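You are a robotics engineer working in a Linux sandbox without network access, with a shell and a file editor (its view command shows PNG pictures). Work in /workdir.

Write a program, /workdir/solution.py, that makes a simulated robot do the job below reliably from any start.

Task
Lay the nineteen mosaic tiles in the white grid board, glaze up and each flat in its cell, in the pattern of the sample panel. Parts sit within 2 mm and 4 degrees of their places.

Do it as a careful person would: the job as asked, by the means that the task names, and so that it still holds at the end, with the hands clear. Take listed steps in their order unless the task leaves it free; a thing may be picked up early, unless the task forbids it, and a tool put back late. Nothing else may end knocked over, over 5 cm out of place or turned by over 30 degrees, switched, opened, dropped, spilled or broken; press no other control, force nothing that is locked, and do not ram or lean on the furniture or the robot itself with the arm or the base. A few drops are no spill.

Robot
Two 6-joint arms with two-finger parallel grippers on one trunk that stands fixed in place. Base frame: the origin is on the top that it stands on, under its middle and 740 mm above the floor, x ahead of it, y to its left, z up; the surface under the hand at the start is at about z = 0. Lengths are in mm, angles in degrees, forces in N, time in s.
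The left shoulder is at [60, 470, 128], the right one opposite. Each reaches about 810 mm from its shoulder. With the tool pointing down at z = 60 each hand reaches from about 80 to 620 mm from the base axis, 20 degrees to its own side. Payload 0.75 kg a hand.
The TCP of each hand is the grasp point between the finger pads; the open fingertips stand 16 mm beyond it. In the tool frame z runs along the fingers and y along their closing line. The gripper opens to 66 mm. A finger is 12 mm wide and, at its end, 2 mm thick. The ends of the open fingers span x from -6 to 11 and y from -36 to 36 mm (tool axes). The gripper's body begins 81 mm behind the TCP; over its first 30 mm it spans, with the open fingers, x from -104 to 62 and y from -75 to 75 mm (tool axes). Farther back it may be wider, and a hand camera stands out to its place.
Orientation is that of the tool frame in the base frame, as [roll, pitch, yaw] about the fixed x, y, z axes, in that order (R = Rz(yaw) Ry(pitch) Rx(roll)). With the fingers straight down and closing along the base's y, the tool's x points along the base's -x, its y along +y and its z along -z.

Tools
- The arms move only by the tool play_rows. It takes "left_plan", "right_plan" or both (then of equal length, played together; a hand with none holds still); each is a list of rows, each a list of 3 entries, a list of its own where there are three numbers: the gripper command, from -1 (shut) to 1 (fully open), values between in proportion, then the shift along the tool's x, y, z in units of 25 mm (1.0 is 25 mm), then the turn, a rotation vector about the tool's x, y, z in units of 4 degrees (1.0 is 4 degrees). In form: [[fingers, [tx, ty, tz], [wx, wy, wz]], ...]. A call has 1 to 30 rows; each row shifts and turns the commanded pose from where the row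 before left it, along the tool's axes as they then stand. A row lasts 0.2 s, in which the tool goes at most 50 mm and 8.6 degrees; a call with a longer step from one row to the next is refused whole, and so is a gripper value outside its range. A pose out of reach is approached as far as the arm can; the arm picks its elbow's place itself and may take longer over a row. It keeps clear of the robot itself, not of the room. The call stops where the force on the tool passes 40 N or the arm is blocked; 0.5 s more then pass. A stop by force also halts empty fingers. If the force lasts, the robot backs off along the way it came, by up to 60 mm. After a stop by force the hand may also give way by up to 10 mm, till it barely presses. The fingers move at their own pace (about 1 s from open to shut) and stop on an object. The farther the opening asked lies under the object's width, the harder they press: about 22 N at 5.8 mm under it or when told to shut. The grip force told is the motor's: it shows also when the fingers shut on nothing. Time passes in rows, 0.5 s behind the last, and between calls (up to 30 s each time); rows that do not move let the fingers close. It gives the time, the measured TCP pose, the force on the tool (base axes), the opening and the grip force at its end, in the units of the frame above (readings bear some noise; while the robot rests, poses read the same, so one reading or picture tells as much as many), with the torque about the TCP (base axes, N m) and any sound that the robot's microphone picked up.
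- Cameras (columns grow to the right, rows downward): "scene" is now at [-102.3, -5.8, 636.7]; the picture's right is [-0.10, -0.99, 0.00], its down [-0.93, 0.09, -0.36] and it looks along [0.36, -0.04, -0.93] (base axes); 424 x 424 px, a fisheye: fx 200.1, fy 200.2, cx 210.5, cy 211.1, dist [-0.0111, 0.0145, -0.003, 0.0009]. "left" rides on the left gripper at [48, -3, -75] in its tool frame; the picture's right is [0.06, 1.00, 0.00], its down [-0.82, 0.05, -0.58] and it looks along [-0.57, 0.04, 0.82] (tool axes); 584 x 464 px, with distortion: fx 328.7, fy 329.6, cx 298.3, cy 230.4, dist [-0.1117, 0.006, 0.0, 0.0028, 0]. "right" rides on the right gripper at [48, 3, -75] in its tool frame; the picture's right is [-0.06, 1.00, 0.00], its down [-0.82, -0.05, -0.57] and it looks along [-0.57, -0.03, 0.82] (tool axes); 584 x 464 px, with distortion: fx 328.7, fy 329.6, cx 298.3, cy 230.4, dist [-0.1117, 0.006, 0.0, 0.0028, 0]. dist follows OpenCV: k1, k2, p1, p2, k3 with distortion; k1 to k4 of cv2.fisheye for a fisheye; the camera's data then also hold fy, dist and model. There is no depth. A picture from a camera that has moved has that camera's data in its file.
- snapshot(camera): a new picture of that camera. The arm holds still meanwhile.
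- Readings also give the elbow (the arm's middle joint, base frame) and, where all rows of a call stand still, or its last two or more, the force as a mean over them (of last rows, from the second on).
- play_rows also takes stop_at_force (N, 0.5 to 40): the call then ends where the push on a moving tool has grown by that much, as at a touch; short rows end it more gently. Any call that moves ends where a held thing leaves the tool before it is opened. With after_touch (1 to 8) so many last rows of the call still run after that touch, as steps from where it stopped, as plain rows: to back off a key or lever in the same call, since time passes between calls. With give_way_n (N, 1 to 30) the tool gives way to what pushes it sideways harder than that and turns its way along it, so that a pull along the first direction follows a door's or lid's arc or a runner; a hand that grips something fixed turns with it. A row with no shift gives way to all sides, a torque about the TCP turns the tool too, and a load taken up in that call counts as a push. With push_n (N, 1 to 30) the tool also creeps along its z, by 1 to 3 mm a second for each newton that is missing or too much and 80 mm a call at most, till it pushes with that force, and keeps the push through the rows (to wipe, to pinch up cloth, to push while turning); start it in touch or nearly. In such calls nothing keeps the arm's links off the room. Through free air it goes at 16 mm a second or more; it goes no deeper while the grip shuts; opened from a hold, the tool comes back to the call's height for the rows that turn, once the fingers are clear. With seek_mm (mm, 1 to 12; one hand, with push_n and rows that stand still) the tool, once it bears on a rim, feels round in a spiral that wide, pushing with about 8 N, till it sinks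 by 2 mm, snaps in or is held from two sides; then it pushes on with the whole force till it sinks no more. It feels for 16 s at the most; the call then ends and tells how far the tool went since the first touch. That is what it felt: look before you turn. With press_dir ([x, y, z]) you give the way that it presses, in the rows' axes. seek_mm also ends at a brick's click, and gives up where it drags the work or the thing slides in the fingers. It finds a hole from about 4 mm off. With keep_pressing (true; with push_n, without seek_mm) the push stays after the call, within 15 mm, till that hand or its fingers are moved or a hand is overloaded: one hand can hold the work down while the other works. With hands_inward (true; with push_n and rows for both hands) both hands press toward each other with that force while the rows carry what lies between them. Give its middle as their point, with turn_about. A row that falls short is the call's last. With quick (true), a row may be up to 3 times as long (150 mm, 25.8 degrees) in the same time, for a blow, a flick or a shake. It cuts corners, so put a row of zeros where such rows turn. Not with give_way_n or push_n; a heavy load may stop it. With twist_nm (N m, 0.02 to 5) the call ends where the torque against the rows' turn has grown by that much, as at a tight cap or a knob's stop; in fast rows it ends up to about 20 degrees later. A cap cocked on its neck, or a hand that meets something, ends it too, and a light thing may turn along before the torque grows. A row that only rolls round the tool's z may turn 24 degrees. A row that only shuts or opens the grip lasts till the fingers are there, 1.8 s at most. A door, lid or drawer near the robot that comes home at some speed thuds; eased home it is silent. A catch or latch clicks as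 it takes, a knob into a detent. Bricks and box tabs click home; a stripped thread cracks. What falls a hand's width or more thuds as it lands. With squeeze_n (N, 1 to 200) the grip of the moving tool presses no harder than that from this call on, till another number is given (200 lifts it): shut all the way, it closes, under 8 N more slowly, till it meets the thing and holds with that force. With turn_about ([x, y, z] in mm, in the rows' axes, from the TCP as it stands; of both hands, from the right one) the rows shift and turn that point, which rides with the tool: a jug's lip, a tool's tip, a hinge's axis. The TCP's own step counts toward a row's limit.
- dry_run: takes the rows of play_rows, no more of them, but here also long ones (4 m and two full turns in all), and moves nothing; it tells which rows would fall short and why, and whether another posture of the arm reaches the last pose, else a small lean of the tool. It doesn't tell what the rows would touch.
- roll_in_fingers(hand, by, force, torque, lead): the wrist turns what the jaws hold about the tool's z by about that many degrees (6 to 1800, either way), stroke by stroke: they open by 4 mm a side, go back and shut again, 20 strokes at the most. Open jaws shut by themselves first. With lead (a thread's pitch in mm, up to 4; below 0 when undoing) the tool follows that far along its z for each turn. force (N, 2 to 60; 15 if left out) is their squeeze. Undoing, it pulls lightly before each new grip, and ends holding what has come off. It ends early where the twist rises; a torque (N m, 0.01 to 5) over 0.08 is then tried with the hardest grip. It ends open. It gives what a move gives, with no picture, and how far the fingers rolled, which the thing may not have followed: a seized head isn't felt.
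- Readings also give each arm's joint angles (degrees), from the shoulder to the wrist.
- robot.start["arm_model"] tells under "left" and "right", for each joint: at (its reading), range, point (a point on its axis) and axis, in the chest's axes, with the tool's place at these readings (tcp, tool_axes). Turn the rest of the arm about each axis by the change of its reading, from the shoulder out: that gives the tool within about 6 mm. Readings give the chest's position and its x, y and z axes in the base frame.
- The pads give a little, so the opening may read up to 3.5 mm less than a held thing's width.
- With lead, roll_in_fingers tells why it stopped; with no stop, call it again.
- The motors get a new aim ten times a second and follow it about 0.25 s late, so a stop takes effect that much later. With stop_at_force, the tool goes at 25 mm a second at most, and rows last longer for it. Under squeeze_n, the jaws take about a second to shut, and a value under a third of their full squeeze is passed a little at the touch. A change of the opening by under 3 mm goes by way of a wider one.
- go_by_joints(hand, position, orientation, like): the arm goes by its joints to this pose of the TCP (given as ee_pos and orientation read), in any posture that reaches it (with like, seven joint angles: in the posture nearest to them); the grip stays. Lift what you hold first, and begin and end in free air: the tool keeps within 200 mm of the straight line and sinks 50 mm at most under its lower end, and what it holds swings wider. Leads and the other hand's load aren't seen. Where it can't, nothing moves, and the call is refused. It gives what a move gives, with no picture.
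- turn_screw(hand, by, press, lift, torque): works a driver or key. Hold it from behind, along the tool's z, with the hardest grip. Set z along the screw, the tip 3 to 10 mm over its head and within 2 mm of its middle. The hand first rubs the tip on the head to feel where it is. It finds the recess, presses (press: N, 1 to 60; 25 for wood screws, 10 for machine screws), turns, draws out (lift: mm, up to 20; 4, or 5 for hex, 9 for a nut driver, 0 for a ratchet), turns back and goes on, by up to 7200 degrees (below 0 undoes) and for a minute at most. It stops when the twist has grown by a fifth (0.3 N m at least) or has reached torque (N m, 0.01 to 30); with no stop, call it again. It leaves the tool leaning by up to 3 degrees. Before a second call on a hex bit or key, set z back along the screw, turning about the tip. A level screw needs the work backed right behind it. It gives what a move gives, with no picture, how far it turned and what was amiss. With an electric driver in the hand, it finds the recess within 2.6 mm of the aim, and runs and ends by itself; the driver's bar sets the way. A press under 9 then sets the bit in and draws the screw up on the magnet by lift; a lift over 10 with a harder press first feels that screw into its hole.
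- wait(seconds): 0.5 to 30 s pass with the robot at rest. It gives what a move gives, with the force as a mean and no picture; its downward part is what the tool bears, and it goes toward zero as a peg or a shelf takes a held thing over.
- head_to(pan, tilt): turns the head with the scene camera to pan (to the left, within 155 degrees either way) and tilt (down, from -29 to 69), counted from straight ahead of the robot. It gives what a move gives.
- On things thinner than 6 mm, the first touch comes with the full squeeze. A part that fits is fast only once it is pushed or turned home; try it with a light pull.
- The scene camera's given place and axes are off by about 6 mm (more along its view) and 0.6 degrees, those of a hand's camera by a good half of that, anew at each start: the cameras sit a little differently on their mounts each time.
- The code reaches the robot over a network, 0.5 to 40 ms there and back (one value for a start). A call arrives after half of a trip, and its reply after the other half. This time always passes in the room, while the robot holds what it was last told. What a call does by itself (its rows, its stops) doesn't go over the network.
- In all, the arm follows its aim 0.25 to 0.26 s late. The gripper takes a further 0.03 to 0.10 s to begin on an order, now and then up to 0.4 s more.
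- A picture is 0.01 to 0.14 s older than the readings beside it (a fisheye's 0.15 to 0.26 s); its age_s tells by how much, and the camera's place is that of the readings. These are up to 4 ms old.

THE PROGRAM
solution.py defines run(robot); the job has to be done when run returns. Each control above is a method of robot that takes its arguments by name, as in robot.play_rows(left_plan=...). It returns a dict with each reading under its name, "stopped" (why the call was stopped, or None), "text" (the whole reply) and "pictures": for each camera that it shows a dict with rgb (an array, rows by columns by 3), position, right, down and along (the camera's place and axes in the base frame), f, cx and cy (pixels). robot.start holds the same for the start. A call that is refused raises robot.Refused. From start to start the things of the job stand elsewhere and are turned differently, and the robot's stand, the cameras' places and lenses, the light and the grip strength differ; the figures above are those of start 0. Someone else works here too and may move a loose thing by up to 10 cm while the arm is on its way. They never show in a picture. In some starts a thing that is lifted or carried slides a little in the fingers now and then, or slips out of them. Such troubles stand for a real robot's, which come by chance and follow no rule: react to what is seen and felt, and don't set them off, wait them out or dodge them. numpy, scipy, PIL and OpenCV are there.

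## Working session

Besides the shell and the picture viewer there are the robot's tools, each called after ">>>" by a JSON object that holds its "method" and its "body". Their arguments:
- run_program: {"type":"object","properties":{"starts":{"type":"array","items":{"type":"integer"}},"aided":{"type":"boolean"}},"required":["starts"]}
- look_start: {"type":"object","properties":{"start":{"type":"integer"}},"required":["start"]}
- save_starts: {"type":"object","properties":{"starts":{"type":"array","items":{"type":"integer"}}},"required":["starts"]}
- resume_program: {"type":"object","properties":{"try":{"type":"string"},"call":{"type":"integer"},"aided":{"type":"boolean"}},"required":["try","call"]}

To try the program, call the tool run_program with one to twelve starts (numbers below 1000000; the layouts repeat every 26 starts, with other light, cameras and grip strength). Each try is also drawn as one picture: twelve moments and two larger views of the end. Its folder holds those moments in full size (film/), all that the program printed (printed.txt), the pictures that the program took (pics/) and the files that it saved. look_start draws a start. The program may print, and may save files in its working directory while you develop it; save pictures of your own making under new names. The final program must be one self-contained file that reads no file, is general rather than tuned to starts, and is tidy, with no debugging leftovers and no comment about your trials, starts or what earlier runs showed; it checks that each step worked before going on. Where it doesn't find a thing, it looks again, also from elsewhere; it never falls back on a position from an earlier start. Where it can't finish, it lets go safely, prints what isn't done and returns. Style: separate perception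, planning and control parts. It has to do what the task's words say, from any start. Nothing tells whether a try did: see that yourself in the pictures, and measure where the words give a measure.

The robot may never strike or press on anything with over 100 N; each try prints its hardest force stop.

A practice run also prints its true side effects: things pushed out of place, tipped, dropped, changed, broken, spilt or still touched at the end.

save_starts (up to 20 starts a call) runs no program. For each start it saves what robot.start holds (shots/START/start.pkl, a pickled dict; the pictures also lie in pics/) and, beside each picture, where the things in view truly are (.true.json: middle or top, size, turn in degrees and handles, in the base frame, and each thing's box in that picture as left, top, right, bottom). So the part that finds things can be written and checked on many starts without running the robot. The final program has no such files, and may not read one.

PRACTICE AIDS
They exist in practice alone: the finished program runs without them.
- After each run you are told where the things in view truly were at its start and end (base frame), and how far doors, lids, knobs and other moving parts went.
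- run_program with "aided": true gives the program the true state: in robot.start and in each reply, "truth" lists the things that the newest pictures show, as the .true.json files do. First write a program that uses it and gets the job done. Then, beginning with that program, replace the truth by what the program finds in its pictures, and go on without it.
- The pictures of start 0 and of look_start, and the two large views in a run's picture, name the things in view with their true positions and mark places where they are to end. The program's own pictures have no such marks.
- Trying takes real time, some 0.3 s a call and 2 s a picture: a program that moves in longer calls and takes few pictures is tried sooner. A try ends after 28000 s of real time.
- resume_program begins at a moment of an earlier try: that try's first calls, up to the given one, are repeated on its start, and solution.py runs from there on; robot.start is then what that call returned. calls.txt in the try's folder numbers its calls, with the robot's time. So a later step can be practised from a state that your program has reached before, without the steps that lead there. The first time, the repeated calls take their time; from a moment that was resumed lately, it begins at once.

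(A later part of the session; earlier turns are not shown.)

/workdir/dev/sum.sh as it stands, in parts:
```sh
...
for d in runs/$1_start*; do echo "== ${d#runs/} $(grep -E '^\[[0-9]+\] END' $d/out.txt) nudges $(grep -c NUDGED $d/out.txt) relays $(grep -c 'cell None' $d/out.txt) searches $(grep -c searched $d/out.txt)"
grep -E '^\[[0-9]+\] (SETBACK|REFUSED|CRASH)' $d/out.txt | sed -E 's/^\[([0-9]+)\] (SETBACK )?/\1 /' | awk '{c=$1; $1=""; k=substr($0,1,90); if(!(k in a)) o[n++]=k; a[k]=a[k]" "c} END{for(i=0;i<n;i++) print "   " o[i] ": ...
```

>>> {"method": "run_program", "body": {"starts": [2,5,16,12,20,23], "aided": true}}

```text
start 2: the program ran to its end; ended at 3612 s after 1671 calls; force stops 0; side effects: none; picture: runs/019_start2/film.png
truly, at the start (base frame, mm): grid board middle [319.0, 104.0, 10.0], turned -2.0 degrees; mosaic tile middle [216.0, -299.0, 15.0], turned -122.0 degrees; mosaic tile middle [521.0, 312.0, 14.0], turned -60.0 degrees; mosaic tile middle [394.0, -135.0, 20.0], turned -54.0 degrees; mosaic tile middle [283.0, 331.0, 20.0], turned -93.0 degrees; mosaic tile middle [365.0, -233.0, 20.0], turned -147.0 degrees; mosaic tile middle [359.0, -381.0, 5.0], turned 50.0 degrees; mosaic tile middle [283.0, 418.0, 20.0], turned -96.0 degrees; mosaic tile middle [199.0, -134.0, 5.0], turned 112.0 degrees; mosaic tile middle [194.0, 521.0, 5.0], turned 164.0 degrees; mosaic tile middle [549.0, -119.0, 20.0], turned 165.0 degrees; mosaic tile middle [283.0, -115.0, 20.0], turned 84.0 degrees; mosaic tile middle [564.0, -239.0, 20.0], turned -165.0 degrees; mosaic tile middle [272.0, -399.0, 5.0], turned 1.0 degrees; mosaic tile middle [382.0, 320.0, 20.0], turned 71.0 degrees; mosaic tile middle [639.0, -139.0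, 5.0], turned -39.0 degrees
truly, at the end (base frame, mm): grid board middle [319.0, 104.0, 10.0], turned -2.0 degrees; mosaic tile middle [216.0, -299.0, 15.0], turned -122.0 degrees; mosaic tile middle [322.0, 199.0, 21.0], turned -62.0 degrees; mosaic tile middle [377.0, 198.0, 21.0], turned 178.0 degrees; mosaic tile middle [394.0, -135.0, 20.0], turned -54.0 degrees; mosaic tile middle [293.0, 153.0, 21.0], turned -1.0 degrees; mosaic tile middle [374.0, 102.0, 21.0], turned -62.0 degrees; mosaic tile middle [365.0, -233.0, 20.0], turned -147.0 degrees; mosaic tile middle [208.0, 108.0, 21.0], turned -1.0 degrees; mosaic tile middle [348.0, 151.0, 21.0], turned -2.0 degrees; mosaic tile middle [199.0, -134.0, 5.0], turned 112.0 degrees; mosaic tile middle [194.0, 521.0, 5.0], turned 164.0 degrees; mosaic tile middle [549.0, -119.0, 20.0], turned 165.0 degrees; mosaic tile middle [403.0, 150.0, 21.0], turned 118.0 degrees; mosaic tile middle [262.0, 106.0, 24.0], turned -57.0 degrees; mosaic tile middle [235.0, 59.0, 21.0], turned -2.0 degrees
Gave up: a tile is no longer where it was.
Not done: 10 tiles aren't laid, 0 aren't checked.

start 5: the program ran to its end; ended at 2334 s after 1253 calls; force stops 0; side effects: none; picture: runs/019_start5/film.png
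truly, at the start (base frame, mm): grid board middle [321.0, 35.0, 10.0], turned -94.0 degrees; mosaic tile middle [284.0, -447.0, 20.0], turned 25.0 degrees; mosaic tile middle [194.0, 503.0, 5.0], turned -121.0 degrees; mosaic tile middle [489.0, 270.0, 20.0], turned 5.0 degrees; mosaic tile middle [301.0, -314.0, 20.0], turned -180.0 degrees; mosaic tile middle [410.0, 322.0, 20.0], turned 4.0 degrees; mosaic tile middle [529.0, 403.0, 5.0], turned -75.0 degrees; mosaic tile middle [391.0, -420.0, 20.0], turned 63.0 degrees; mosaic tile middle [559.0, -367.0, 20.0], turned 93.0 degrees; mosaic tile middle [234.0, 345.0, 20.0], turned -98.0 degrees; mosaic tile middle [607.0, -241.0, 15.0], turned 125.0 degrees; mosaic tile middle [585.0, 310.0, 5.0], turned 93.0 degrees; mosaic tile middle [286.0, -233.0, 20.0], turned -92.0 degrees; mosaic tile middle [533.0, -452.0, 15.0], turned -116.0 degrees; mosaic tile middle [206.0, -279.0, 5.0], turned 160.0 degrees; mosaic tile middle [333.0, 532.0, 5.0], turned -89.0 degrees
truly, at the end (base frame, mm): grid board middle [321.0, 35.0, 10.0], turned -94.0 degrees; mosaic tile middle [314.0, -75.0, 21.0], turned -94.0 degrees; mosaic tile middle [373.0, 115.0, 21.0], turned 146.0 degrees; mosaic tile middle [228.0, 95.0, 21.0], turned -34.0 degrees; mosaic tile middle [226.0, 41.0, 21.0], turned 147.0 degrees; mosaic tile middle [366.0, 5.0, 21.0], turned -33.0 degrees; mosaic tile middle [370.0, 60.0, 21.0], turned -153.0 degrees; mosaic tile middle [268.0, -44.0, 21.0], turned -94.0 degrees; mosaic tile middle [413.0, -25.0, 21.0], turned 146.0 degrees; mosaic tile middle [275.0, 66.0, 21.0], turned -34.0 degrees; mosaic tile middle [321.0, 35.0, 21.0], turned 86.0 degrees; mosaic tile middle [271.0, 11.0, 21.0],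 turned -33.0 degrees; mosaic tile middle [420.0, 84.0, 21.0], turned 147.0 degrees; mosaic tile middle [363.0, -51.0, 21.0], turned -153.0 degrees; mosaic tile middle [318.0, -19.0, 21.0], turned -154.0 degrees; mosaic tile middle [324.0, 90.0, 21.0], turned -154.0 degrees
All 19 tiles lie flat in their cells.

start 16: the program ran to its end; ended at 6316 s after 2997 calls; force stops 0; side effects: none; picture: runs/019_start16/film.png
truly, at the start (base frame, mm): grid board middle [308.0, 77.0, 10.0], turned -6.0 degrees; mosaic tile middle [196.0, -384.0, 16.0], turned 44.0 degrees; mosaic tile middle [484.0, 530.0, 20.0], turned -106.0 degrees; mosaic tile middle [567.0, 360.0, 5.0], turned 134.0 degrees; mosaic tile middle [225.0, -299.0, 20.0], turned -78.0 degrees; mosaic tile middle [302.0, 593.0, 5.0], turned -138.0 degrees; mosaic tile middle [191.0, 389.0, 5.0], turned 58.0 degrees; mosaic tile middle [407.0, -429.0, 5.0], turned 176.0 degrees; mosaic tile middle [409.0, -262.0, 20.0], turned 27.0 degrees; mosaic tile middle [458.0, 447.0, 20.0], turned 162.0 degrees; mosaic tile middle [382.0, -154.0, 20.0], turned 26.0 degrees; mosaic tile middle [283.0, 505.0, 20.0], turned -91.0 degrees; mosaic tile middle [188.0, -206.0, 20.0], turned 130.0 degrees; mosaic tile middle [396.0, -349.0, 20.0], turned -161.0 degrees; mosaic tile middle [502.0, -247.0, 20.0], turned 141.0 degrees; mosaic tile middle [448.0, 319.0, 20.0], turned -19.0 degrees
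truly, at the end (base frame, mm): grid board middle [308.0, 77.0, 10.0], turned -6.0 degrees; mosaic tile middle [353.0, -24.0, 21.0], turned 54.0 degrees; mosaic tile middle [318.0, 172.0, 21.0], turned -7.0 degrees; mosaic tile middle [373.0, 166.0, 21.0], turned -6.0 degrees; mosaic tile middle [221.0, 38.0, 21.0], turned 53.0 degrees; mosaic tile middle [363.0, 71.0, 21.0], turned -126.0 degrees; mosaic tile middle [254.0, 82.0, 21.0], turned -6.0 degrees; mosaic tile middle [299.0, -19.0, 21.0], turned -126.0 degrees; mosaic tile middle [418.0, 66.0, 21.0], turned -6.0 degrees; mosaic tile middle [340.0, 122.0, 21.0], turned 54.0 degrees; mosaic tile middle [309.0, 77.0, 21.0], turned -66.0 degrees; mosaic tile middle [286.0, 128.0, 21.0], turned -126.0 degrees; mosaic tile middle [198.0, 89.0, 21.0], turned 54.0 degrees; mosaic tile middle [386.0, 20.0, 21.0], turned -66.0 degrees; mosaic tile middle [276.0, 32.0, 21.0], turned 174.0 degrees; mosaic tile middle [331.0, 26.0, 21.0], turned 54.0 degrees
All 19 tiles lie flat in their cells.

start 12: the program ran to its end; ended at 2005 s after 1348 calls; force stops 0; side effects: none; picture: runs/019_start12/film.png
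truly, at the start (base frame, mm): grid board middle [333.0, 99.0, 10.0], turned -95.0 degrees; mosaic tile middle [405.0, -411.0, 5.0], turned 88.0 degrees; mosaic tile middle [483.0, 475.0, 20.0], turned -169.0 degrees; mosaic tile middle [395.0, 332.0, 20.0], turned 162.0 degrees; mosaic tile middle [258.0, -304.0, 20.0], turned 93.0 degrees; mosaic tile middle [304.0, 600.0, 5.0], turned 121.0 degrees; mosaic tile middle [395.0, 502.0, 20.0], turned 47.0 degrees; mosaic tile middle [601.0, -182.0, 14.0], turned 167.0 degrees; mosaic tile middle [330.0, -391.0, 16.0], turned -176.0 degrees; mosaic tile middle [192.0, 317.0, 5.0], turned -1.0 degrees; mosaic tile middle [481.0, -152.0, 20.0], turned -39.0 degrees; mosaic tile middle [524.0, 564.0, 13.0], turned -26.0 degrees; mosaic tile middle [243.0, -388.0, 15.0], turned -101.0 degrees; mosaic tile middle [438.0, -337.0, 20.0], turned -99.0 degrees; mosaic tile middle [384.0, -161.0, 20.0], turned -55.0 degrees; mosaic tile middle [406.0, 592.0, 5.0], turned 40.0 degrees
truly, at the end (base frame, mm): grid board middle [333.0, 99.0, 10.0], turned -95.0 degrees; mosaic tile middle [405.0, -411.0, 5.0], turned 88.0 degrees; mosaic tile middle [293.0, 185.0, 21.0], turned 85.0 degrees; mosaic tile middle [243.0, 162.0, 21.0], turned 144.0 degrees; mosaic tile middle [258.0, -304.0, 20.0], turned 93.0 degrees; mosaic tile middle [238.0, 107.0, 21.0], turned 145.0 degrees; mosaic tile middle [289.0, 131.0, 21.0], turned -35.0 degrees; mosaic tile middle [601.0, -182.0, 14.0], turned 167.0 degrees; mosaic tile middle [330.0, -391.0, 16.0], turned -176.0 degrees; mosaic tile middle [378.0, 66.0, 21.0], turned -35.0 degrees; mosaic tile middle [481.0, -152.0, 20.0], turned -39.0 degrees; mosaic tile middle [383.0, 122.0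, 21.0], turned 25.0 degrees; mosaic tile middle [243.0, -388.0, 15.0], turned -101.0 degrees; mosaic tile middle [438.0, -337.0, 20.0], turned -99.0 degrees; mosaic tile middle [384.0, -161.0, 20.0], turned -55.0 degrees; mosaic tile middle [339.0, 153.0, 21.0], turned -35.0 degrees
Gave up: a cell doesn't show its tile lying flat.
Not done: 10 tiles aren't laid, 1 aren't checked.

start 20: the program ran to its end; ended at 2281 s after 1104 calls; force stops 0; side effects: none; picture: runs/019_start20/film.png
truly, at the start (base frame, mm): grid board middle [253.0, 114.0, 10.0], turned 175.0 degrees; mosaic tile middle [273.0, -286.0, 20.0], turned -94.0 degrees; mosaic tile middle [459.0, 379.0, 20.0], turned -17.0 degrees; mosaic tile middle [231.0, -130.0, 19.0], turned -102.0 degrees; mosaic tile middle [553.0, 525.0, 5.0], turned 6.0 degrees; mosaic tile middle [334.0, 337.0, 20.0], turned 121.0 degrees; mosaic tile middle [375.0, -285.0, 20.0], turned -8.0 degrees; mosaic tile middle [273.0, -400.0, 5.0], turned -178.0 degrees; mosaic tile middle [565.0, -218.0, 20.0], turned 176.0 degrees; mosaic tile middle [204.0, -211.0, 5.0], turned 179.0 degrees; mosaic tile middle [453.0, -345.0, 20.0], turned 177.0 degrees; mosaic tile middle [487.0, -247.0, 20.0], turned -67.0 degrees; mosaic tile middle [241.0, 474.0, 20.0], turned 122.0 degrees; mosaic tile middle [449.0, -130.0, 20.0], turned -58.0 degrees; mosaic tile middle [187.0, 312.0, 5.0], turned 92.0 degrees; mosaic tile middle [332.0, -138.0, 20.0], turned 144.0 degrees
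truly, at the end (base frame, mm): grid board middle [253.0, 114.0, 10.0], turned 175.0 degrees; mosaic tile middle [273.0, -286.0, 20.0], turned -94.0 degrees; mosaic tile middle [175.0, 170.0, 21.0], turned 115.0 degrees; mosaic tile middle [207.0, 215.0, 21.0], turned -124.0 degrees; mosaic tile middle [222.0, -132.0, 15.0], turned -115.0 degrees; mosaic tile middle [285.0, 159.0, 21.0], turned 174.0 degrees; mosaic tile middle [204.0, 122.0, 27.0], turned 176.0 degrees; mosaic tile middle [375.0, -285.0, 20.0], turned -8.0 degrees; mosaic tile middle [273.0, -400.0, 5.0], turned -178.0 degrees; mosaic tile middle [207.0, 561.0, 5.0], turned -96.0 degrees; mosaic tile middle [565.0, -218.0, 20.0], turned 175.0 degrees; mosaic tile middle [230.0, 164.0, 21.0], turned 174.0 degrees; mosaic tile middle [143.0, 125.0, 21.0], turned -126.0 degrees; mosaic tile middle [453.0, -345.0, 20.0], turned 177.0 degrees; mosaic tile middle [487.0, -247.0, 20.0], turned -67.0 degrees; mosaic tile middle [275.0, 64.0, 21.0], turned 54.0 degrees
Gave up: a tile is no longer where it was.
Not done: 10 tiles aren't laid, 0 aren't checked.

start 23: the program ran to its end; ended at 2599 s after 1374 calls; force stops 0; side effects: none; picture: runs/019_start23/film.png
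truly, at the start (base frame, mm): grid board middle [317.0, 60.0, 10.0], turned -85.0 degrees; mosaic tile middle [289.0, -352.0, 20.0], turned -71.0 degrees; mosaic tile middle [570.0, 426.0, 20.0], turned -119.0 degrees; mosaic tile middle [604.0, 299.0, 18.0], turned 126.0 degrees; mosaic tile middle [491.0, -307.0, 20.0], turned 160.0 degrees; mosaic tile middle [187.0, 372.0, 5.0], turned -177.0 degrees; mosaic tile middle [368.0, 308.0, 20.0], turned 103.0 degrees; mosaic tile middle [385.0, -302.0, 20.0], turned -152.0 degrees; mosaic tile middle [192.0, -374.0, 5.0], turned -136.0 degrees; mosaic tile middle [480.0, 388.0, 20.0], turned 13.0 degrees; mosaic tile middle [623.0, -212.0, 5.0], turned -74.0 degrees; mosaic tile middle [332.0, 525.0, 17.0], turned -24.0 degrees; mosaic tile middle [378.0, -182.0, 20.0], turned -171.0 degrees; mosaic tile middle [455.0, -448.0, 5.0], turned -61.0 degrees; mosaic tile middle [358.0, -460.0, 5.0], turned -35.0 degrees; mosaic tile middle [513.0, 566.0, 5.0], turned 133.0 degrees
truly, at the end (base frame, mm): grid board middle [317.0, 60.0, 10.0], turned -85.0 degrees; mosaic tile middle [417.0, 12.0, 21.0], turned 95.0 degrees; mosaic tile middle [262.0, 138.0, 21.0], turned -145.0 degrees; mosaic tile middle [325.0, -50.0, 21.0], turned 95.0 degrees; mosaic tile middle [371.0, -18.0, 21.0], turned 94.0 degrees; mosaic tile middle [267.0, 83.0, 21.0], turned 155.0 degrees; mosaic tile middle [366.0, 37.0, 21.0], turned 154.0 degrees; mosaic tile middle [221.0, 52.0, 21.0], turned 154.0 degrees; mosaic tile middle [226.0, -3.0, 21.0], turned -26.0 degrees; mosaic tile middle [362.0, 91.0, 21.0], turned -25.0 degrees; mosaic tile middle [317.0, 60.0, 21.0], turned -85.0 degrees; mosaic tile middle [271.0, 28.0, 21.0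], turned -25.0 degrees; mosaic tile middle [407.0, 123.0, 21.0], turned -145.0 degrees; mosaic tile middle [275.0, -26.0, 21.0], turned -145.0 degrees; mosaic tile middle [321.0, 5.0, 21.0], turned 35.0 degrees; mosaic tile middle [313.0, 115.0, 21.0], turned 95.0 degrees
All 19 tiles lie flat in their cells.
```

```bash
cd /workdir; for s in 2 12 20; do echo "=== $s"; grep -E "INJECT|SETBACK|ADOPT|IN CELL|searched|MOVE|NUDGED" runs/019_start$s/out.txt | sed -E 's/ (tilt [0-9]+) grip.*(cell [A-Za-z0-9]+).*/ \1 \2/; s/SETBACK/S/; s/\(left hand\).*//' | cut -c1-75 | awk '/INJECT/{k=0} {k++; if(k<=16 && (seen || /INJECT/)) {print; seen=1}}' | tail -n 58 | grep -v "S injected"; done
```

```text
=== 2
[192] INJECT a white into 15 blue
[236]   searched 15 {}
[236] MOVE 4 left white [429.3 105.4  20.1] tilt 0 cell 13
[241] S a tile is no longer where it was
[291]   searched 14 {'white': 1}
[371]   searched 15 {'white': 1}
[424]   searched 16 {}
[424] MOVE 4 left green [371.3 211.7  18.2] tilt 0 cell 18
[426] S a tile is no longer where it was
[426] MOVE 4 left white [361.  481.3  26.4] tilt 0 cell 13
[451] MOVE 5 left white [275.8 418.9  24.3] tilt 0 cell 8
[473] MOVE 6 left blue [ 285.4 -112.4   21.6] tilt 1 cell 3
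[481] INJECT c blue into 11 green
[484] S the left arm was stopped: stopped in row 7 
[490] MOVE 6 left blue [ 285.  -112.7   23.2] tilt 0 cell 3
[515] MOVE 7 right green [ 360.5 -375.8    5.7] tilt 0 cell 18
[545] MOVE 8 left white [277.1 332.2  23.4] tilt 0 cell 14
[552] INJECT b white into 4 white
[609]   searched 11 {}
[609] MOVE 8 left white [263.9 105.8  20.8] tilt 0 cell 14
[611] S a tile is no longer where it was
[662]   searched 10 {'white': 1}
[730]   searched 10 {'white': 1}
[807]   searched 10 {'white': 1}
[827] IN CELL 4 [-0.1  0.  -0. ]
[827] ADOPTED 4 white
[831] MOVE 9 right white [ 565.5 -233.7   25.8] tilt 1 cell 14
[846] INJECT drop white
[890]   searched 10 {}
[890] MOVE 9 left white [239.1  47.7  17.9] tilt 1 cell 14
[892] S a tile is no longer where it was
[912]   searched 11 {}
[912] MOVE 9 left white [257.3 108.1  29.9] tilt 1 cell 14
[916] S a tile is no longer where it was
[916] MOVE 9 left white [339.8 -25.1  16.4] tilt 30 cell 14
[918] S a tile is no longer where it was
[940]   searched 10 {}
[940] MOVE 9 left white [260.4 112.9  24.9] tilt 9 cell 14
[945] S a tile is no longer where it was
[997]   searched 9 {'white': 1}
[1015]   searched 10 {}
[1015] MOVE 9 left white [256.7 100.5  34.1] tilt 2 cell 14
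=== 12
[143] INJECT a white into 6 blue
[202]   searched 14 {'white': 1}
[272]   searched 14 {'white': 1}
[282]   searched 15 {}
[282] MOVE 4 right white [321.4 -51.8  14.6] tilt 44 cell 14
[286] S a tile is no longer where it was
[294]   searched 15 {}
[294] MOVE 4 left white [406.2 590.9  12.9] tilt 0 cell 14
[319] MOVE 5 right green [ 550.4 -305.4   18.2] tilt 1 cell None
[336] MOVE 5 left green [215.2 -10.7  25.3] tilt 1 cell 16
[363] MOVE 6 left white [392.2 503.5  26.6] tilt 1 cell 10
[384] MOVE 7 left white [192.2 318.9  13.8] tilt 0 cell 13
[393] INJECT b white into 8 white
[458]   searched 11 {'white': 1}
[526]   searched 11 {'white': 1}
[555]   searched 12 {}
[555] MOVE 7 left white [521.6 568.1  21.7] tilt 19 cell 13
[577] MOVE 8 right blue [ 277.  -172.1   21.4] tilt 1 cell 6
[586] INJECT c blue into 0 green
[600] MOVE 8 left blue [326.2  -9.   27.6] tilt 10 cell 6
[663] S a cell doesn't show its tile lying flat
[663] MOVE 8 left blue [241.7 106.2  30.4] tilt 1 cell 6
[716] S a cell doesn't show its tile lying flat
[716] MOVE 8 left blue [240.4 106.9  32. ] tilt 1 cell 6
[771] NUDGED [ 1.1  3.5 -0. ] [ 0.2 -1.5  6.2]
[778] S a cell doesn't show its tile lying flat
[778] MOVE 8 left blue [245.  101.7  30.9] tilt 0 cell 6
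[807] S a cell doesn't show its tile lying flat
[807] MOVE 8 left blue [241.3 107.2  33.4] tilt 1 cell 6
[853] S a cell doesn't show its tile lying flat
[853] MOVE 8 left blue [239.9 108.7  35.1] tilt 1 cell 6
[906] S a cell doesn't show its tile lying flat
[906] MOVE 8 left blue [239.2 109.1  30.7] tilt 0 cell 6
=== 20
[186] INJECT a white into 3 blue
[252]   searched 14 {'white': 1}
[328]   searched 14 {'white': 1}
[398]   searched 14 {'white': 1}
[418] IN CELL 3 [ 0.8 -0.4  0. ]
[418] MOVE 4 left white [343.1 156.6  25.7] tilt 1 cell 13
[438] MOVE 5 left white [559.  523.5  13.4] tilt 1 cell 8
[460] MOVE 6 left blue [ 224.8 -129.5   18.5] tilt 22 cell 3
[472] S the fingers don't get down beside a tile
[473] MOVE 6 left blue [ 224.6 -129.4   10. ] tilt 23 cell 3
[489] S the fingers don't get down beside a tile
[491] MOVE 6 right blue [ 454.3 -130.3   22.6] tilt 0 cell 3
[502] INJECT c blue into 18 green
[520] MOVE 6 left blue [147.  127.6  23.7] tilt 0 cell 3
[541] MOVE 7 right green [ 208.8 -209.7    9. ] tilt 1 cell 18
[572] MOVE 8 left white [246.1 474.5  24.9] tilt 0 cell 14
[579] INJECT b white into 5 white
[638]   searched 10 {'white': 1}
[717]   searched 10 {'white': 1}
[786]   searched 10 {'white': 1}
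[810] IN CELL 5 [ 0.7 -0.2  0. ]
[810] ADOPTED 5 white
[814] MOVE 9 left white [339.9 337.   27.7] tilt 1 cell 14
[823] INJECT drop white
[844]   searched 10 {}
[844] MOVE 9 left white [210.2 129.3  25. ] tilt 14 cell 14
[848] S a tile is no longer where it was
[866]   searched 10 {}
[866] MOVE 9 left white [210.8 129.   25.5] tilt 14 cell 14
[870] S a tile is no longer where it was
[888]   searched 10 {}
[888] MOVE 9 left white [210.5 130.2  24.5] tilt 14 cell 14
[892] S a tile is no longer where it was
[910]   searched 10 {}
[910] MOVE 9 left white [210.5 130.   24.7] tilt 14 cell 14
[914] S a tile is no longer where it was
[932]   searched 11 {}
[932] MOVE 9 left white [210.5 129.7  25. ] tilt 14 cell 14
```

```bash
cd /workdir && wc -l src/*.py && cat dev/build.sh && cat src/e_task.py
```

```text
  160 src/a_geometry.py
  196 src/b1_camera.py
  145 src/b2_models.py
  371 src/b3_search.py
  307 src/c_planning.py
  183 src/d_control.py
  576 src/e_task.py
 1938 total
#!/bin/bash
cd /workdir
if [ "$1" = final ]; then cat src/*.py | grep -v '^ *trace(' > solution.py
else cat src/*.py dev/logger.py $@ > solution.py; fi
python3 -m py_compile solution.py && wc -l solution.py


# ======================================================================
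# The job
# ======================================================================

RELEASE_GAP = 7.0                 # a tile is let go just over the ribs, which guide it in
RELEASE_OPENING = 2 * TILE_RADIUS + 4.5
FOOT_RADIUS = 105.0
DISTRUST = 4                      # failed grips after which a tile may be no tile
PATIENCE = 45                     # steps without progress after which the job is given up
HEAD_POSES = ((0, 55), (12, 46), (-12, 64))
WORK_AREA = np.array([[70, -705, -100], [745, 705, 100]])
TABLE_SPOTS = np.array([(x, y, TILE_LEVEL) for x in range(130, 660, 58) for y in range(-580, 621, 60)], float)


@dataclass
class Load:
    tile: Tile                    # as it lay
    grip: Grip
    tool: np.ndarray              # the tool's pose when it was picked up
    held: np.ndarray              # the tile's pose in the tool's frame


class Job:
    def __init__(self, robot):
        self.robot = robot
        self.arms = {side: Arm(robot, side) for side in SIDES}
        self.active = None
        self.planner = self.board = self.pattern = None
        self.scene_fix = None     # leads from where the scene camera shows the board to where it is
        self.tiles = []           # loose tiles
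        self.laid = {}            # cell -> colour
        self.unchecked = set()    # cells whose tile hasn't been seen to lie flat
        self.unfound = Counter()  # colours that the last search didn't find
        self.load = None
        self.troubles = 0         # steps since the last progress
        self.last_setback = Setback("no progress is made")

    # ---------------------------------------------------------------- moving about

    def rest_pose(self, arm):
        x, y, _ = arm.kin.shoulder
        return tool_down((x + 190, y + np.sign(y) * 20, 270), 0)

    def rise(self, arm):
        if apply(arm.tool, FINGERTIP)[2] < CARRY_HEIGHT - 6:
            arm.glide(lifted(arm.tool))

    def travel(self, arm, target):
        self.rise(arm)
        poses = self.planner.route(arm.side, arm.tool, target)
        if poses is None:
            raise Setback(f"no clear way for the {arm.side} arm")
        arm.follow(poses)

    def use(self, side):
        """The arm of that side, with the other one out of its way; None puts both at rest."""
        if self.active not in (None, side):
            arm = self.arms[self.active]
            self.travel(arm, self.rest_pose(arm))
            arm.anchor(arm.aim)
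        self.active = side
        return self.arms.get(side)

    def look_at(self, target, distance, swing=0.0, unlike=None):
        """Points a hand camera at a target, facing by swing away from the arm's line, or with None
        as it faces now; returns its picture, or None."""
        def remoteness(side):
            return np.linalg.norm(target - self.arms[side].kin.shoulder) - 130 * (side == self.active)

        for side in sorted(SIDES, key=remoteness):
            arm = self.arms[side]
            facing = arm.kin.polar(arm.tool)[3] if swing is None else swing
            tool = self.planner.viewpoint(side, target, distance, facing, unlike)
            if tool is not None:
                self.travel(self.use(side), tool)
                return arm.look()
        return None

    # ---------------------------------------------------------------- getting to know the place

    def overviews(self):
        for pan, tilt in HEAD_POSES:
            self.robot.head_to(pan=pan, tilt=tilt)
            yield View(self.robot.snapshot(camera="scene")["pictures"]["scene"])

    def read_sample(self):
        for view in self.overviews():
            board, panel = find_board(view, np.arange(0, 180, 2) * DEG), find_panel(view)
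            if board is not None and panel is not None:
                break
        else:
            raise Setback("the grid board or the sample panel can't be seen")
        sample = read_pattern(view, panel)
        twist = np.round((yaw_of(board) - np.arctan2(panel[1, 0], panel[0, 0])) / (60 * DEG)) * 60 * DEG
        self.pattern = {cell: sample[np.linalg.norm(CELLS - spot, axis=1).argmin()]
                        for cell, spot in enumerate(apply(turn(2, twist), CELLS))}
        self.board = board
        self.planner = Planner({side: arm.kin for side, arm in self.arms.items()}, panel, find_table(view))
        trace('sample', ''.join(c[0] for c in sample), board[:3, 3], yaw_of(board) / DEG, panel[:3, 3])

    def board_from_head(self):
        for view in self.overviews():
            board = find_board(view, yaw_of(self.board) + np.arange(-60, 61, 2) * DEG)
            if board is not None:
                return board
        raise Setback("the grid board can't be seen")

    def find_board_again(self):
        board = self.scene_fix @ self.board_from_head()
        trace('board again', difference(board, self.board)[[0, 1, 5]] * [1, 1, 57.3])
        if has_moved(board, self.board, 18):
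            self.board = board

    def calibrate_arms(self):
        sightings, rough = [], self.board
        for side in SIDES[::-1]:
            arm, offsets, whites = self.use(side), [], []
            for tool in self.planner.calibration_poses(side, self.board):
                self.travel(arm, tool)
                view = arm.look()
                fingers = fit_fingers(view, arm.tool, arm.width)
                if fingers.score > 0.6:
                    offsets.append((inverse(arm.tool) @ fingers.frame)[:3, 3] + (arm.given_mount - arm.mount)[:3, 3])
                    arm.mount = pose(-np.median(offsets, 0)) @ arm.given_mount
                    view.camera, view.hidden[:] = arm.tool @ arm.mount, 0
                    hide_fingers(view, arm.tool, arm.width)
                fit = locate_board(view, self.board, {}, 30 if whites else 80)
                if fit is None or not offsets:
                    continue
                whites.append(np.median([face_colour(view, fit.frame @ pose(cell)) for cell in CELLS
                                         if view.sees(view.project(cell, fit.frame))], 0))
                sightings.append((side, arm.kin, arm.q, inverse(fit.frame) @ arm.tool))
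                errors, self.board, misfit = calibrate(sightings, rough)
                for other in self.arms.values():
                    other.errors = errors[other.side]
                trace('calibrated', side, round(misfit, 1), errors[side] / DEG, self.board[:3, 3], round(yaw_of(self.board) / DEG, 1), offsets[-1])
            if len(whites) < 3 or misfit > 8:
                raise Setback(f"the {side} hand's camera doesn't show the board where it should be")
            white = arm.cast * np.median(whites, 0)
            arm.cast = white / white.mean()
        self.use(None)
        if has_moved(self.board_from_head(), rough, 8):
            raise Setback("the board has been moved during the calibration")
        self.scene_fix = self.board @ inverse(rough)
        self.planner.shift_room((self.board - rough)[:2, 3])
        trace('room', self.planner.table.ravel(), self.planner.fence.ravel())

    def prepare(self):
        for arm in self.arms.values():
            arm.anchor(self.rest_pose(arm))
        for attempts_left in (3, 2, 1, 0):
            try:
                self.use(None)
                self.read_sample()
                return self.calibrate_arms()
            except Setback as setback:
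                trace('SETBACK', setback)
                if not attempts_left:
                    raise

    # ---------------------------------------------------------------- keeping track of the tiles

    @property
    def wanted(self):
        return {cell: colour for cell, colour in self.pattern.items() if cell not in self.laid}

    @property
    def obstacles(self):
        return [tile.frame for tile in self.tiles] + [self.board @ seat(cell) for cell in self.laid]

    def missing(self):
        return Counter(self.wanted.values()) - Counter(tile.colour for tile in self.tiles if len(tile.setbacks) < DISTRUST)

    def over_cells(self, place, margin=54):
        return np.linalg.norm(apply(self.board, CELLS)[:, :2] - place[:2], axis=1).min() < margin

    def count_as_laid(self, cell):
        self.laid[cell] = self.pattern[cell]
        self.unchecked.add(cell)

    def adopt(self, tiles):
        """Leaves tiles that have fallen into a cell of their colour there, to be checked like laid ones."""
        for tile, (cell, colour) in itertools.product(set(tiles), self.wanted.items()):
            offset = inverse(self.board @ seat(cell)) @ tile.frame
            if (tile.colour == colour and np.hypot(*offset[:2, 3]) < 5 and tilt_of(offset) < 15 * DEG
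                    and abs(wrap(yaw_of(offset), 60 * DEG)) < 8 * DEG):
                trace('ADOPTED', cell, colour)
                self.tiles.remove(tile)
                self.count_as_laid(cell)

    def notice(self, view, around=None):
        """Takes note of the loose tiles in a picture, or of those around a place, and returns them."""
        board = None
        if around is None or self.over_cells(around, 90):
            board = locate_board(view, self.board, self.laid, 10)

        def loose(frame, colour):
            place = frame[:3, 3]
            if around is not None and np.linalg.norm(place[:2] - around[:2]) > 75:
                return False
            if box_distance([place], WORK_AREA)[0] > 0 or self.planner.panel_distance([place])[0] < 10:
                return False
            if not self.over_cells(place, 30):
                return True
            if board is None:
                return False
            cell = cell_taken_for(view, board.frame, self.laid, frame, colour)
            known = any(tile.in_cell and np.linalg.norm(tile.place[:2] - place[:2]) < 12 for tile in self.tiles)
            return cell is None or known and cell not in self.laid

        noticed = []
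        for tile in find_tiles(view, loose):
            known = min(self.tiles, key=lambda other: np.linalg.norm(other.place[:2] - tile.place[:2]), default=None)
            if known is None or np.linalg.norm(known.place[:2] - tile.place[:2]) > 36:
                self.tiles.append(tile)
                known = tile
            known.update(tile, around is not None or tile.distance < known.distance + 30)
            if tilt_of(tile.frame) < STEEPEST:
                self.planner.widen(tile.place)
            noticed.append(known)
            trace('tile', tile)
        return noticed

    def search_cells(self):
        """Looks at the open cells from two sides, since a white tile that has fallen into one is easily missed."""
        for cell in self.wanted:
            place = self.board @ seat(cell)
            if self.missing()["white"] and all(np.linalg.norm((tile.frame - place)[:2, 3]) > 36 for tile in self.tiles):
                sights = self.look_twice(cell, 170, None)
                offset = seating(sights, cell, "white")
                if offset is not None:
                    trace('IN CELL', cell, offset[:3, 3])
                    self.tiles.append(Tile(self.board @ seat(cell) @ offset, glaze_in(sights, cell), np.inf, in_cell=True))
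                    self.adopt(self.tiles[-1:])

    def search(self):
        """Looks over the table, and again from other sides, till the tiles for all open cells are known."""
        spots = TABLE_SPOTS[self.planner.panel_distance(TABLE_SPOTS) > 25]
        spots = spots[np.min([np.linalg.norm(spots - arm.kin.shoulder * [1, 1, 0], axis=1) for arm in self.arms.values()], 0) > 115]
        for distance, swing in ((330, 0), (260, 35 * DEG), (260, -35 * DEG)):
            unseen = spots
            while len(unseen) and self.missing():
                hand = self.arms[self.active or SIDES[0]].tool[:3, 3]
                gaps = np.linalg.norm(unseen[:, None] - unseen, axis=2)
                target = unseen[np.argmax((gaps < 0.45 * distance).sum(1) - np.linalg.norm(unseen - hand, axis=1) / 25)]
                done = np.linalg.norm(unseen - target, axis=1) < 70
                view = self.look_at(target, distance, swing)
                if view is not None:
                    self.notice(view)
                    done |= view.sees(view.project(unseen[:, None] + hexagon(30))).all(1) & (
                        np.linalg.norm(unseen - view.camera[:3, 3], axis=1) < 1.35 * distance)
                unseen = unseen[~done]
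            trace('searched', len(self.tiles), dict(self.missing()))
            if not self.missing():
                break
            self.use(None)
            self.find_board_again()
        self.search_cells()
        self.unfound = self.missing()

    # ---------------------------------------------------------------- picking and laying

    def take_aim(self, arm, move):
        """Looks at the tile from above its grip; False if it lies otherwise than the plan assumed."""
        tile, before = move.tile, replace(move.tile)
        if arm.opening < arm.FULL_OPENING:
            arm.open_to(arm.FULL_OPENING)
        self.travel(arm, tile.frame @ move.grip.tool @ shift(z=-LOOK_BACK))
        view = arm.look()
        if tile not in self.notice(view, before.place):
            frame = refit_tile(view, before.frame, tile.colour, 5)
            if frame is None or self.over_cells(frame[:3, 3], 30):
                self.tiles.remove(tile)
                raise Setback("a tile is no longer where it was")
            tile.update(describe(view, frame))
        sunk = self.over_cells(tile.place, 8) and tilt_of(tile.frame) < LEANING
        move.grip = replace(move.grip, flat=int(np.argmax(FLATS @ tile.frame[:3, :3].T @ arm.tool[:3, 1])),
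                            depth=SHALLOW_DEPTH if sunk else GRIP_DEPTH)
        cost = self.planner.pick_cost(arm.side, tile, move.grip, self.obstacles, 1.2)
        best = self.planner.grips(tile, self.obstacles).get((arm.side, move.grip.pitch), [np.inf])[0]
        trace('aim', round(cost, 1), round(best, 1), len(tile.clutter) // 3, move.grip.clutter(tile, 2), move.grip.flat)
        return (tile.colour == before.colour and np.linalg.norm(tile.place - before.place) < 25
                and cost < min(best + 8, np.inf) and (cost < best + 1.5 < 8 or before.distance < 220))

    def approach(self, arm, tile, grip):
        """Brings the open fingers just over a tile and fits its pose from there, unless the view is too flat."""
        for _ in range(3):
            arm.glide(tile.frame @ shift(z=GRIP_DEPTH + 13) @ grip.tool, 14)
            if grip.excess < 0:
                return
            frame = refit_tile(arm.look(), tile.frame, tile.colour, 2.5)
            if frame is None:
                raise Setback("a tile can't be made out from close by")
            tile.frame = frame
            offset = apply(arm.tool, FINGERTIP) - apply(frame @ shift(z=GRIP_DEPTH + 13) @ grip.tool, FINGERTIP)
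            trace('near', offset, round(tilt_of(frame) / DEG, 1), frame[:3, 3])
            if np.linalg.norm(np.cross(offset, frame[:3, 2])) < 5:
                return

    def pick(self, arm, move):
        """Grips a tile, and draws one that lies against the arm's foot away from it."""
        tile, hold, tips = move.tile, move.grip.tool, pose(FINGERTIP)
        self.approach(arm, tile, move.grip)
        if tile.setbacks or len(tile.clutter):
            arm.open_to(NARROW_OPENING)
            arm.settle(tile.frame @ shift(z=GRIP_DEPTH + 7) @ hold, tips, (1.0, 1.5, 2 * DEG, 2 * DEG), 4)
        target = tile.frame @ hold
        arm.glide(tile.frame @ shift(z=3.5) @ hold, 6)
        trace('down', apply(inverse(tile.frame) @ arm.tool, FINGERTIP) - apply(hold, FINGERTIP))
        if apply(inverse(tile.frame) @ arm.tool, FINGERTIP)[2] < 1.5:
            arm.settle(target, tips, (1.8, 1.2, 2.2 * DEG, 2.5 * DEG), 7)
        miss = difference(arm.tool @ tips, target @ tips)
        if abs(miss[:3] @ tile.frame[:3, 2]) > 2.2 or np.linalg.norm(miss[:3]) > 4.5:
            raise Setback("the fingers don't get down beside a tile")
        arm.open_to(0)
        if not arm.holds_tile:
            arm.open_to(arm.FULL_OPENING)
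            raise Setback("the fingers didn't close on a tile")
        self.tiles.remove(tile)
        self.load = Load(tile, move.grip, arm.tool, move.grip.held)
        from_foot = (tile.place - arm.kin.shoulder) * [1, 1, 0]
        if np.linalg.norm(from_foot) < FOOT_RADIUS + 40:
            arm.glide(pose(4 * unit(from_foot) + 2 * UP) @ arm.tool)

    def see_load(self, arm, fresh=False):
        """Finds the carried tile's pose in the fingers; returns the picture with that tile masked.
        A fresh look also names its glaze anew, of which only orange is beyond doubt from afar."""
        view, tile = arm.look(), self.load.tile
        held = fit_held(view, arm.tool, self.load.held, tile.colour, fresh) if arm.holds_tile else None
        if held is None:
            raise Setback("the tile in the fingers can't be made out")
        self.load.held = held
        if fresh and tile.colour != "orange":
            tile.colour = glaze_of(face_colour(view, arm.tool @ held))
        view.hide(TILE_BODY, arm.tool @ held, 4)
        trace('held', arm, held)
        return view

    def see_board(self, view, doubtful=()):
        fit = locate_board(view, self.board, self.laid, 10, doubtful)
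        if fit is None:
            self.find_board_again()
            fit = locate_board(view, self.board, self.laid, 20, doubtful, sure=True)
        if fit is None:
            raise Setback("the board can't be made out from the hand")
        self.board = fit.frame
        trace('board', fit.frame[:3, 3], round(yaw_of(fit.frame) / DEG, 2), round(tilt_of(fit.frame) / DEG, 2))

    def lay(self, arm, cell):
        """Carries the held tile to a cell, guides it over the middle by sight and lets it go."""
        self.rise(arm)
        self.see_load(arm, fresh=True)
        if self.load.tile.colour != self.pattern[cell]:
            raise Setback("the tile in the fingers has another glaze than it seemed to have")
        cost, twist = self.planner.best_drop(arm.side, self.board, seat(cell), self.load.held, self.obstacles, 1)
        if np.isinf(cost) or tilt_of(self.load.held) > 40 * DEG:
            raise Setback("a tile can't be laid the way it is held")
        spot = seat(cell) @ turn(2, twist) @ shift(z=RELEASE_GAP)
        self.travel(arm, lifted(self.board @ spot @ inverse(self.load.held)))
        for attempt in range(8):
            self.see_board(self.see_load(arm))
            held = self.load.held
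            miss = difference(arm.tool @ held, self.board @ spot)
            aside = np.hypot(*miss[:2])
            trace('lay', attempt, miss * [1, 1, 1, 57.3, 57.3, 57.3])
            slack = 1 + 0.1 * attempt
            if aside + 10 * abs(miss[5]) < 1.05 * slack and abs(miss[2]) < 1.7 * slack and np.hypot(*miss[3:5]) < 3 * DEG:
                trace('RELEASE', miss * [1, 1, 1, 57.3, 57.3, 57.3])
                return self.let_go(arm)
            target = self.board @ spot @ inverse(held)
            if aside > 30 or self.planner.strain(arm.side, target, slack=1.5) == np.inf:
                raise Setback("the cell or the tile has moved too far for the planned way")
            if aside > 4 or np.linalg.norm(miss[3:]) > 5 * DEG:
                if miss[2] < 10:
                    arm.glide(shift(z=12) @ arm.tool, 6)
                arm.glide(shift(z=16) @ target)
                arm.settle(shift(z=16) @ target, held, (1.5, 2.0, 1.5 * DEG, 1.5 * DEG), 3)
                continue
            if miss[2] > 6:
                arm.glide(shift(z=3) @ target, 7)
            arm.settle(target, held, (0.75, 1.4, 2.2 * DEG, 1.1 * DEG), 6)
        raise Setback("a tile doesn't come to rest over its place")

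    def let_go(self, arm):
        arm.open_to(RELEASE_OPENING)
        self.load = None

    def withdraw(self, arm):
        arm.glide(shift(z=14) @ arm.tool, 5)
        arm.opening = arm.FULL_OPENING
        arm.glide(lifted(shift(z=8) @ arm.tool))

    def set_down(self, arm, tool, tile):
        """Lowers the held tile onto a surface, which also levels it; tile is its record as it then lies."""
        self.travel(arm, lifted(tool))
        arm.glide(shift(z=5) @ tool, 6)
        arm.settle(shift(z=1.5) @ tool, pose(FINGERTIP), (2.5, 1.5, 3 * DEG, 3 * DEG), 3)
        self.let_go(arm)
        self.tiles.append(tile)
        self.withdraw(arm)

    def set_aside(self, arm, spots):
        """Sets the held tile down on the best of these relay spots, or else where it was picked up."""
        load = self.load
        relay = self.planner.set_down(arm.side, self.board, spots, load.grip, self.obstacles)
        if relay is None:
            load.tile.setbacks.append(load.tool)
            return self.set_down(arm, load.tool, load.tile)
        spot, tool = relay
        self.set_down(arm, tool, Tile(self.board @ spot, load.tile.colour, np.inf))
        self.notice(arm.look(), self.tiles[-1].place)

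    def deliver(self, arm, cell):
        """Lays the held tile in a cell. One that slips out over the cell counts as laid till checked."""
        for attempts_left in (2, 1, 0):
            try:
                self.lay(arm, cell)
                break
            except Setback as setback:
                trace('SETBACK', 'lay:', setback)
                aside = np.linalg.norm(apply(arm.tool, FINGERTIP)[:2] - (self.board @ seat(cell))[:2, 3])
                if not arm.holds_tile and aside < 20:
                    self.load = None
                    break
                if not arm.holds_tile or not attempts_left:
                    raise
        self.count_as_laid(cell)
        self.withdraw(arm)

    # ---------------------------------------------------------------- checking and mending

    def look_twice(self, cell, distance, swing):
        """Pictures of a cell from two directions, each with the board's pose in it."""
        sights, eye = [], None
        for facing in (swing, None):
            view = self.look_at((self.board @ seat(cell))[:3, 3], distance, facing, eye)
            if view is None:
                raise Setback("a cell can't be looked at")
            self.see_board(view, [cell])
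            sights.append((view, self.board))
            eye = view.camera[:3, 3]
        return sights

    def nudge(self, cell, offset):
        """Rests the shut fingers on a tile that has caught on a rib, and draws it into its cell."""
        arm, place = self.arms[self.active], self.board @ seat(cell)
        way = -unit((place @ offset - place)[:3, 3] * [1, 1, 0]) * (np.hypot(*offset[:2, 3]) + 2.5)
        touch = min((tool_down((place @ offset)[:3, 3], yaw_of(arm.tool) + k * 30 * DEG, pitch) @ pose(-FINGERTIP)
                     for k in (0, 1, -1, 2, -2, 3, -3, 4, -4) for pitch in PITCHES[:5]),
                    key=lambda tool: self.planner.strain(arm.side, tool, lifted(tool)) + tilt_of(tool))
        if np.isinf(self.planner.strain(arm.side, touch, lifted(touch))):
            return
        arm.open_to(0)
        self.travel(arm, lifted(touch))
        arm.glide(shift(z=6) @ touch)
        arm.settle(shift(z=4) @ touch, pose(FINGERTIP), (2.0, 1.5, 3 * DEG, 5 * DEG), 2)
        arm.follow([pose(way * share) @ shift(z=-depth) @ touch
                    for share, depth in ((0, 0), (0, 3), (0, 5), (0, 5), (0.3, 5), (0.6, 5), (1, 5), (1, 5))])
        trace('NUDGED', way, difference(arm.tool, touch)[:3])
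        self.withdraw(arm)

    def bed_in(self, cell):
        """Makes sure that the right tile lies flat in its cell; any other counts as loose again."""
        colour, nudges = self.laid[cell], 0
        for swing in (None, 0, 50 * DEG, -50 * DEG, 0):
            sights = self.look_twice(cell, 160 + 15 * (self.troubles % 5), swing)
            offset = seating(sights, cell, colour, 0.05 - 0.035 * nudges)
            trace('seating', cell, colour, offset, self)
            if offset is not None and glaze_in(sights, cell) not in (colour, "white"):
                colour = glaze_in(sights, cell)
                break
            if is_seated(offset):
                return self.unchecked.remove(cell)
            if offset is None and swing is not None or nudges == 3:
                break
            if offset is not None:
                self.nudge(cell, offset)
                nudges += 1
        self.unchecked.remove(cell)
        del self.laid[cell]
        if offset is not None:
            self.tiles.append(Tile(self.board @ seat(cell) @ offset, colour, np.inf, in_cell=True))
        self.notice(sights[-1][0])
        raise Setback("a cell doesn't show its tile lying flat")

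    def recover(self):
        """After a setback: sets down what is held, gets the hand clear, and looks for a tile that has left it."""
        arm = self.arms[self.active or SIDES[0]]
        arm.trim[:] = 0
        if self.load and arm.holds_tile:
            from_corner = any(np.linalg.norm((self.board @ spot)[:3, 3] - self.load.tile.place) < 30 for spot in RELAY_SPOTS)
            return self.set_aside(arm, [] if from_corner else self.planner.free_spots(self.board, self.obstacles))
        lost, self.load = self.load, None
        self.rise(arm)
        if arm.opening < arm.FULL_OPENING:
            arm.open_to(arm.FULL_OPENING)
        self.tiles = [tile for tile in self.tiles if len(tile.setbacks) < DISTRUST or not self.over_cells(tile.place)]
        view = lost and self.look_at(np.r_[arm.tool[:2, 3], TILE_LEVEL], 240, None)
        if view:
            self.adopt(self.notice(view))

    # ---------------------------------------------------------------- the whole

    def step(self):
        """Checks a tile that has been laid, or looks for missing ones, or else moves the next one."""
        if self.unchecked:
            return self.bed_in(min(self.unchecked))
        if self.missing() - self.unfound:
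            return self.search()
        move = self.planner.next_move(self.board, self.wanted, self.tiles, self.laid)
        if move is None:
            self.tiles, self.unfound = [], Counter()
            self.troubles += PATIENCE // 3
            raise Setback("no tile can be brought to an open cell")
        trace('MOVE', len(self.laid), move.side, move.tile.colour, move.tile.place, 'tilt', round(tilt_of(move.tile.frame) / DEG), 'grip', round(move.grip.pitch / DEG), move.grip.slide, round(move.grip.twist / DEG), 'cell', move.cell, 'cost', round(move.cost, 1))
        arm = self.use(move.side)
        try:
            if not self.take_aim(arm, move):
                return
            self.pick(arm, move)
        except Setback:
            move.tile.setbacks.append(move.tile.frame @ move.grip.tool)
            raise
        if move.cell is None:
            self.set_aside(arm, [move.spot])
        else:
            self.deliver(arm, move.cell)

    def persist(self):
        """Goes on step by step till all tiles are laid and checked, or no more progress is made."""
        best, upset = len(self.laid) - len(self.unchecked), False
        while (self.wanted or self.unchecked) and self.troubles < PATIENCE:
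            try:
                self.recover() if upset else self.step()
                upset = False
            except Setback as setback:
                trace('SETBACK', setback)
                self.last_setback, upset = setback, True
            done = len(self.laid) - len(self.unchecked)
            self.troubles, best = (0, done) if done > best else (self.troubles + 1, best)
        if self.wanted or self.unchecked:
            raise self.last_setback

    def work(self):
        self.prepare()
        self.persist()
        self.unchecked = set(self.laid)
        trace('REVIEW')
        self.persist()

    def clear_hands(self):
        for _ in range(3):
            try:
                self.recover()
                return self.use(None)
            except Setback as setback:
                print(f"While clearing the hands: {setback}.")

    def report(self):
        if self.pattern is None or self.wanted or self.unchecked:
            print(f"Not done: {len(CELLS) - len(self.laid)} tiles aren't laid, {len(self.unchecked)} aren't checked.")
        else:
            print(f"All {len(CELLS)} tiles lie flat in their cells.")


def run(robot):
    job = Job(robot)
    try:
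        job.work()
    except (Setback, robot.Refused) as setback:
        print(f"Gave up: {setback}.")
    job.clear_hands()
    job.report()
    trace('end', job)
```

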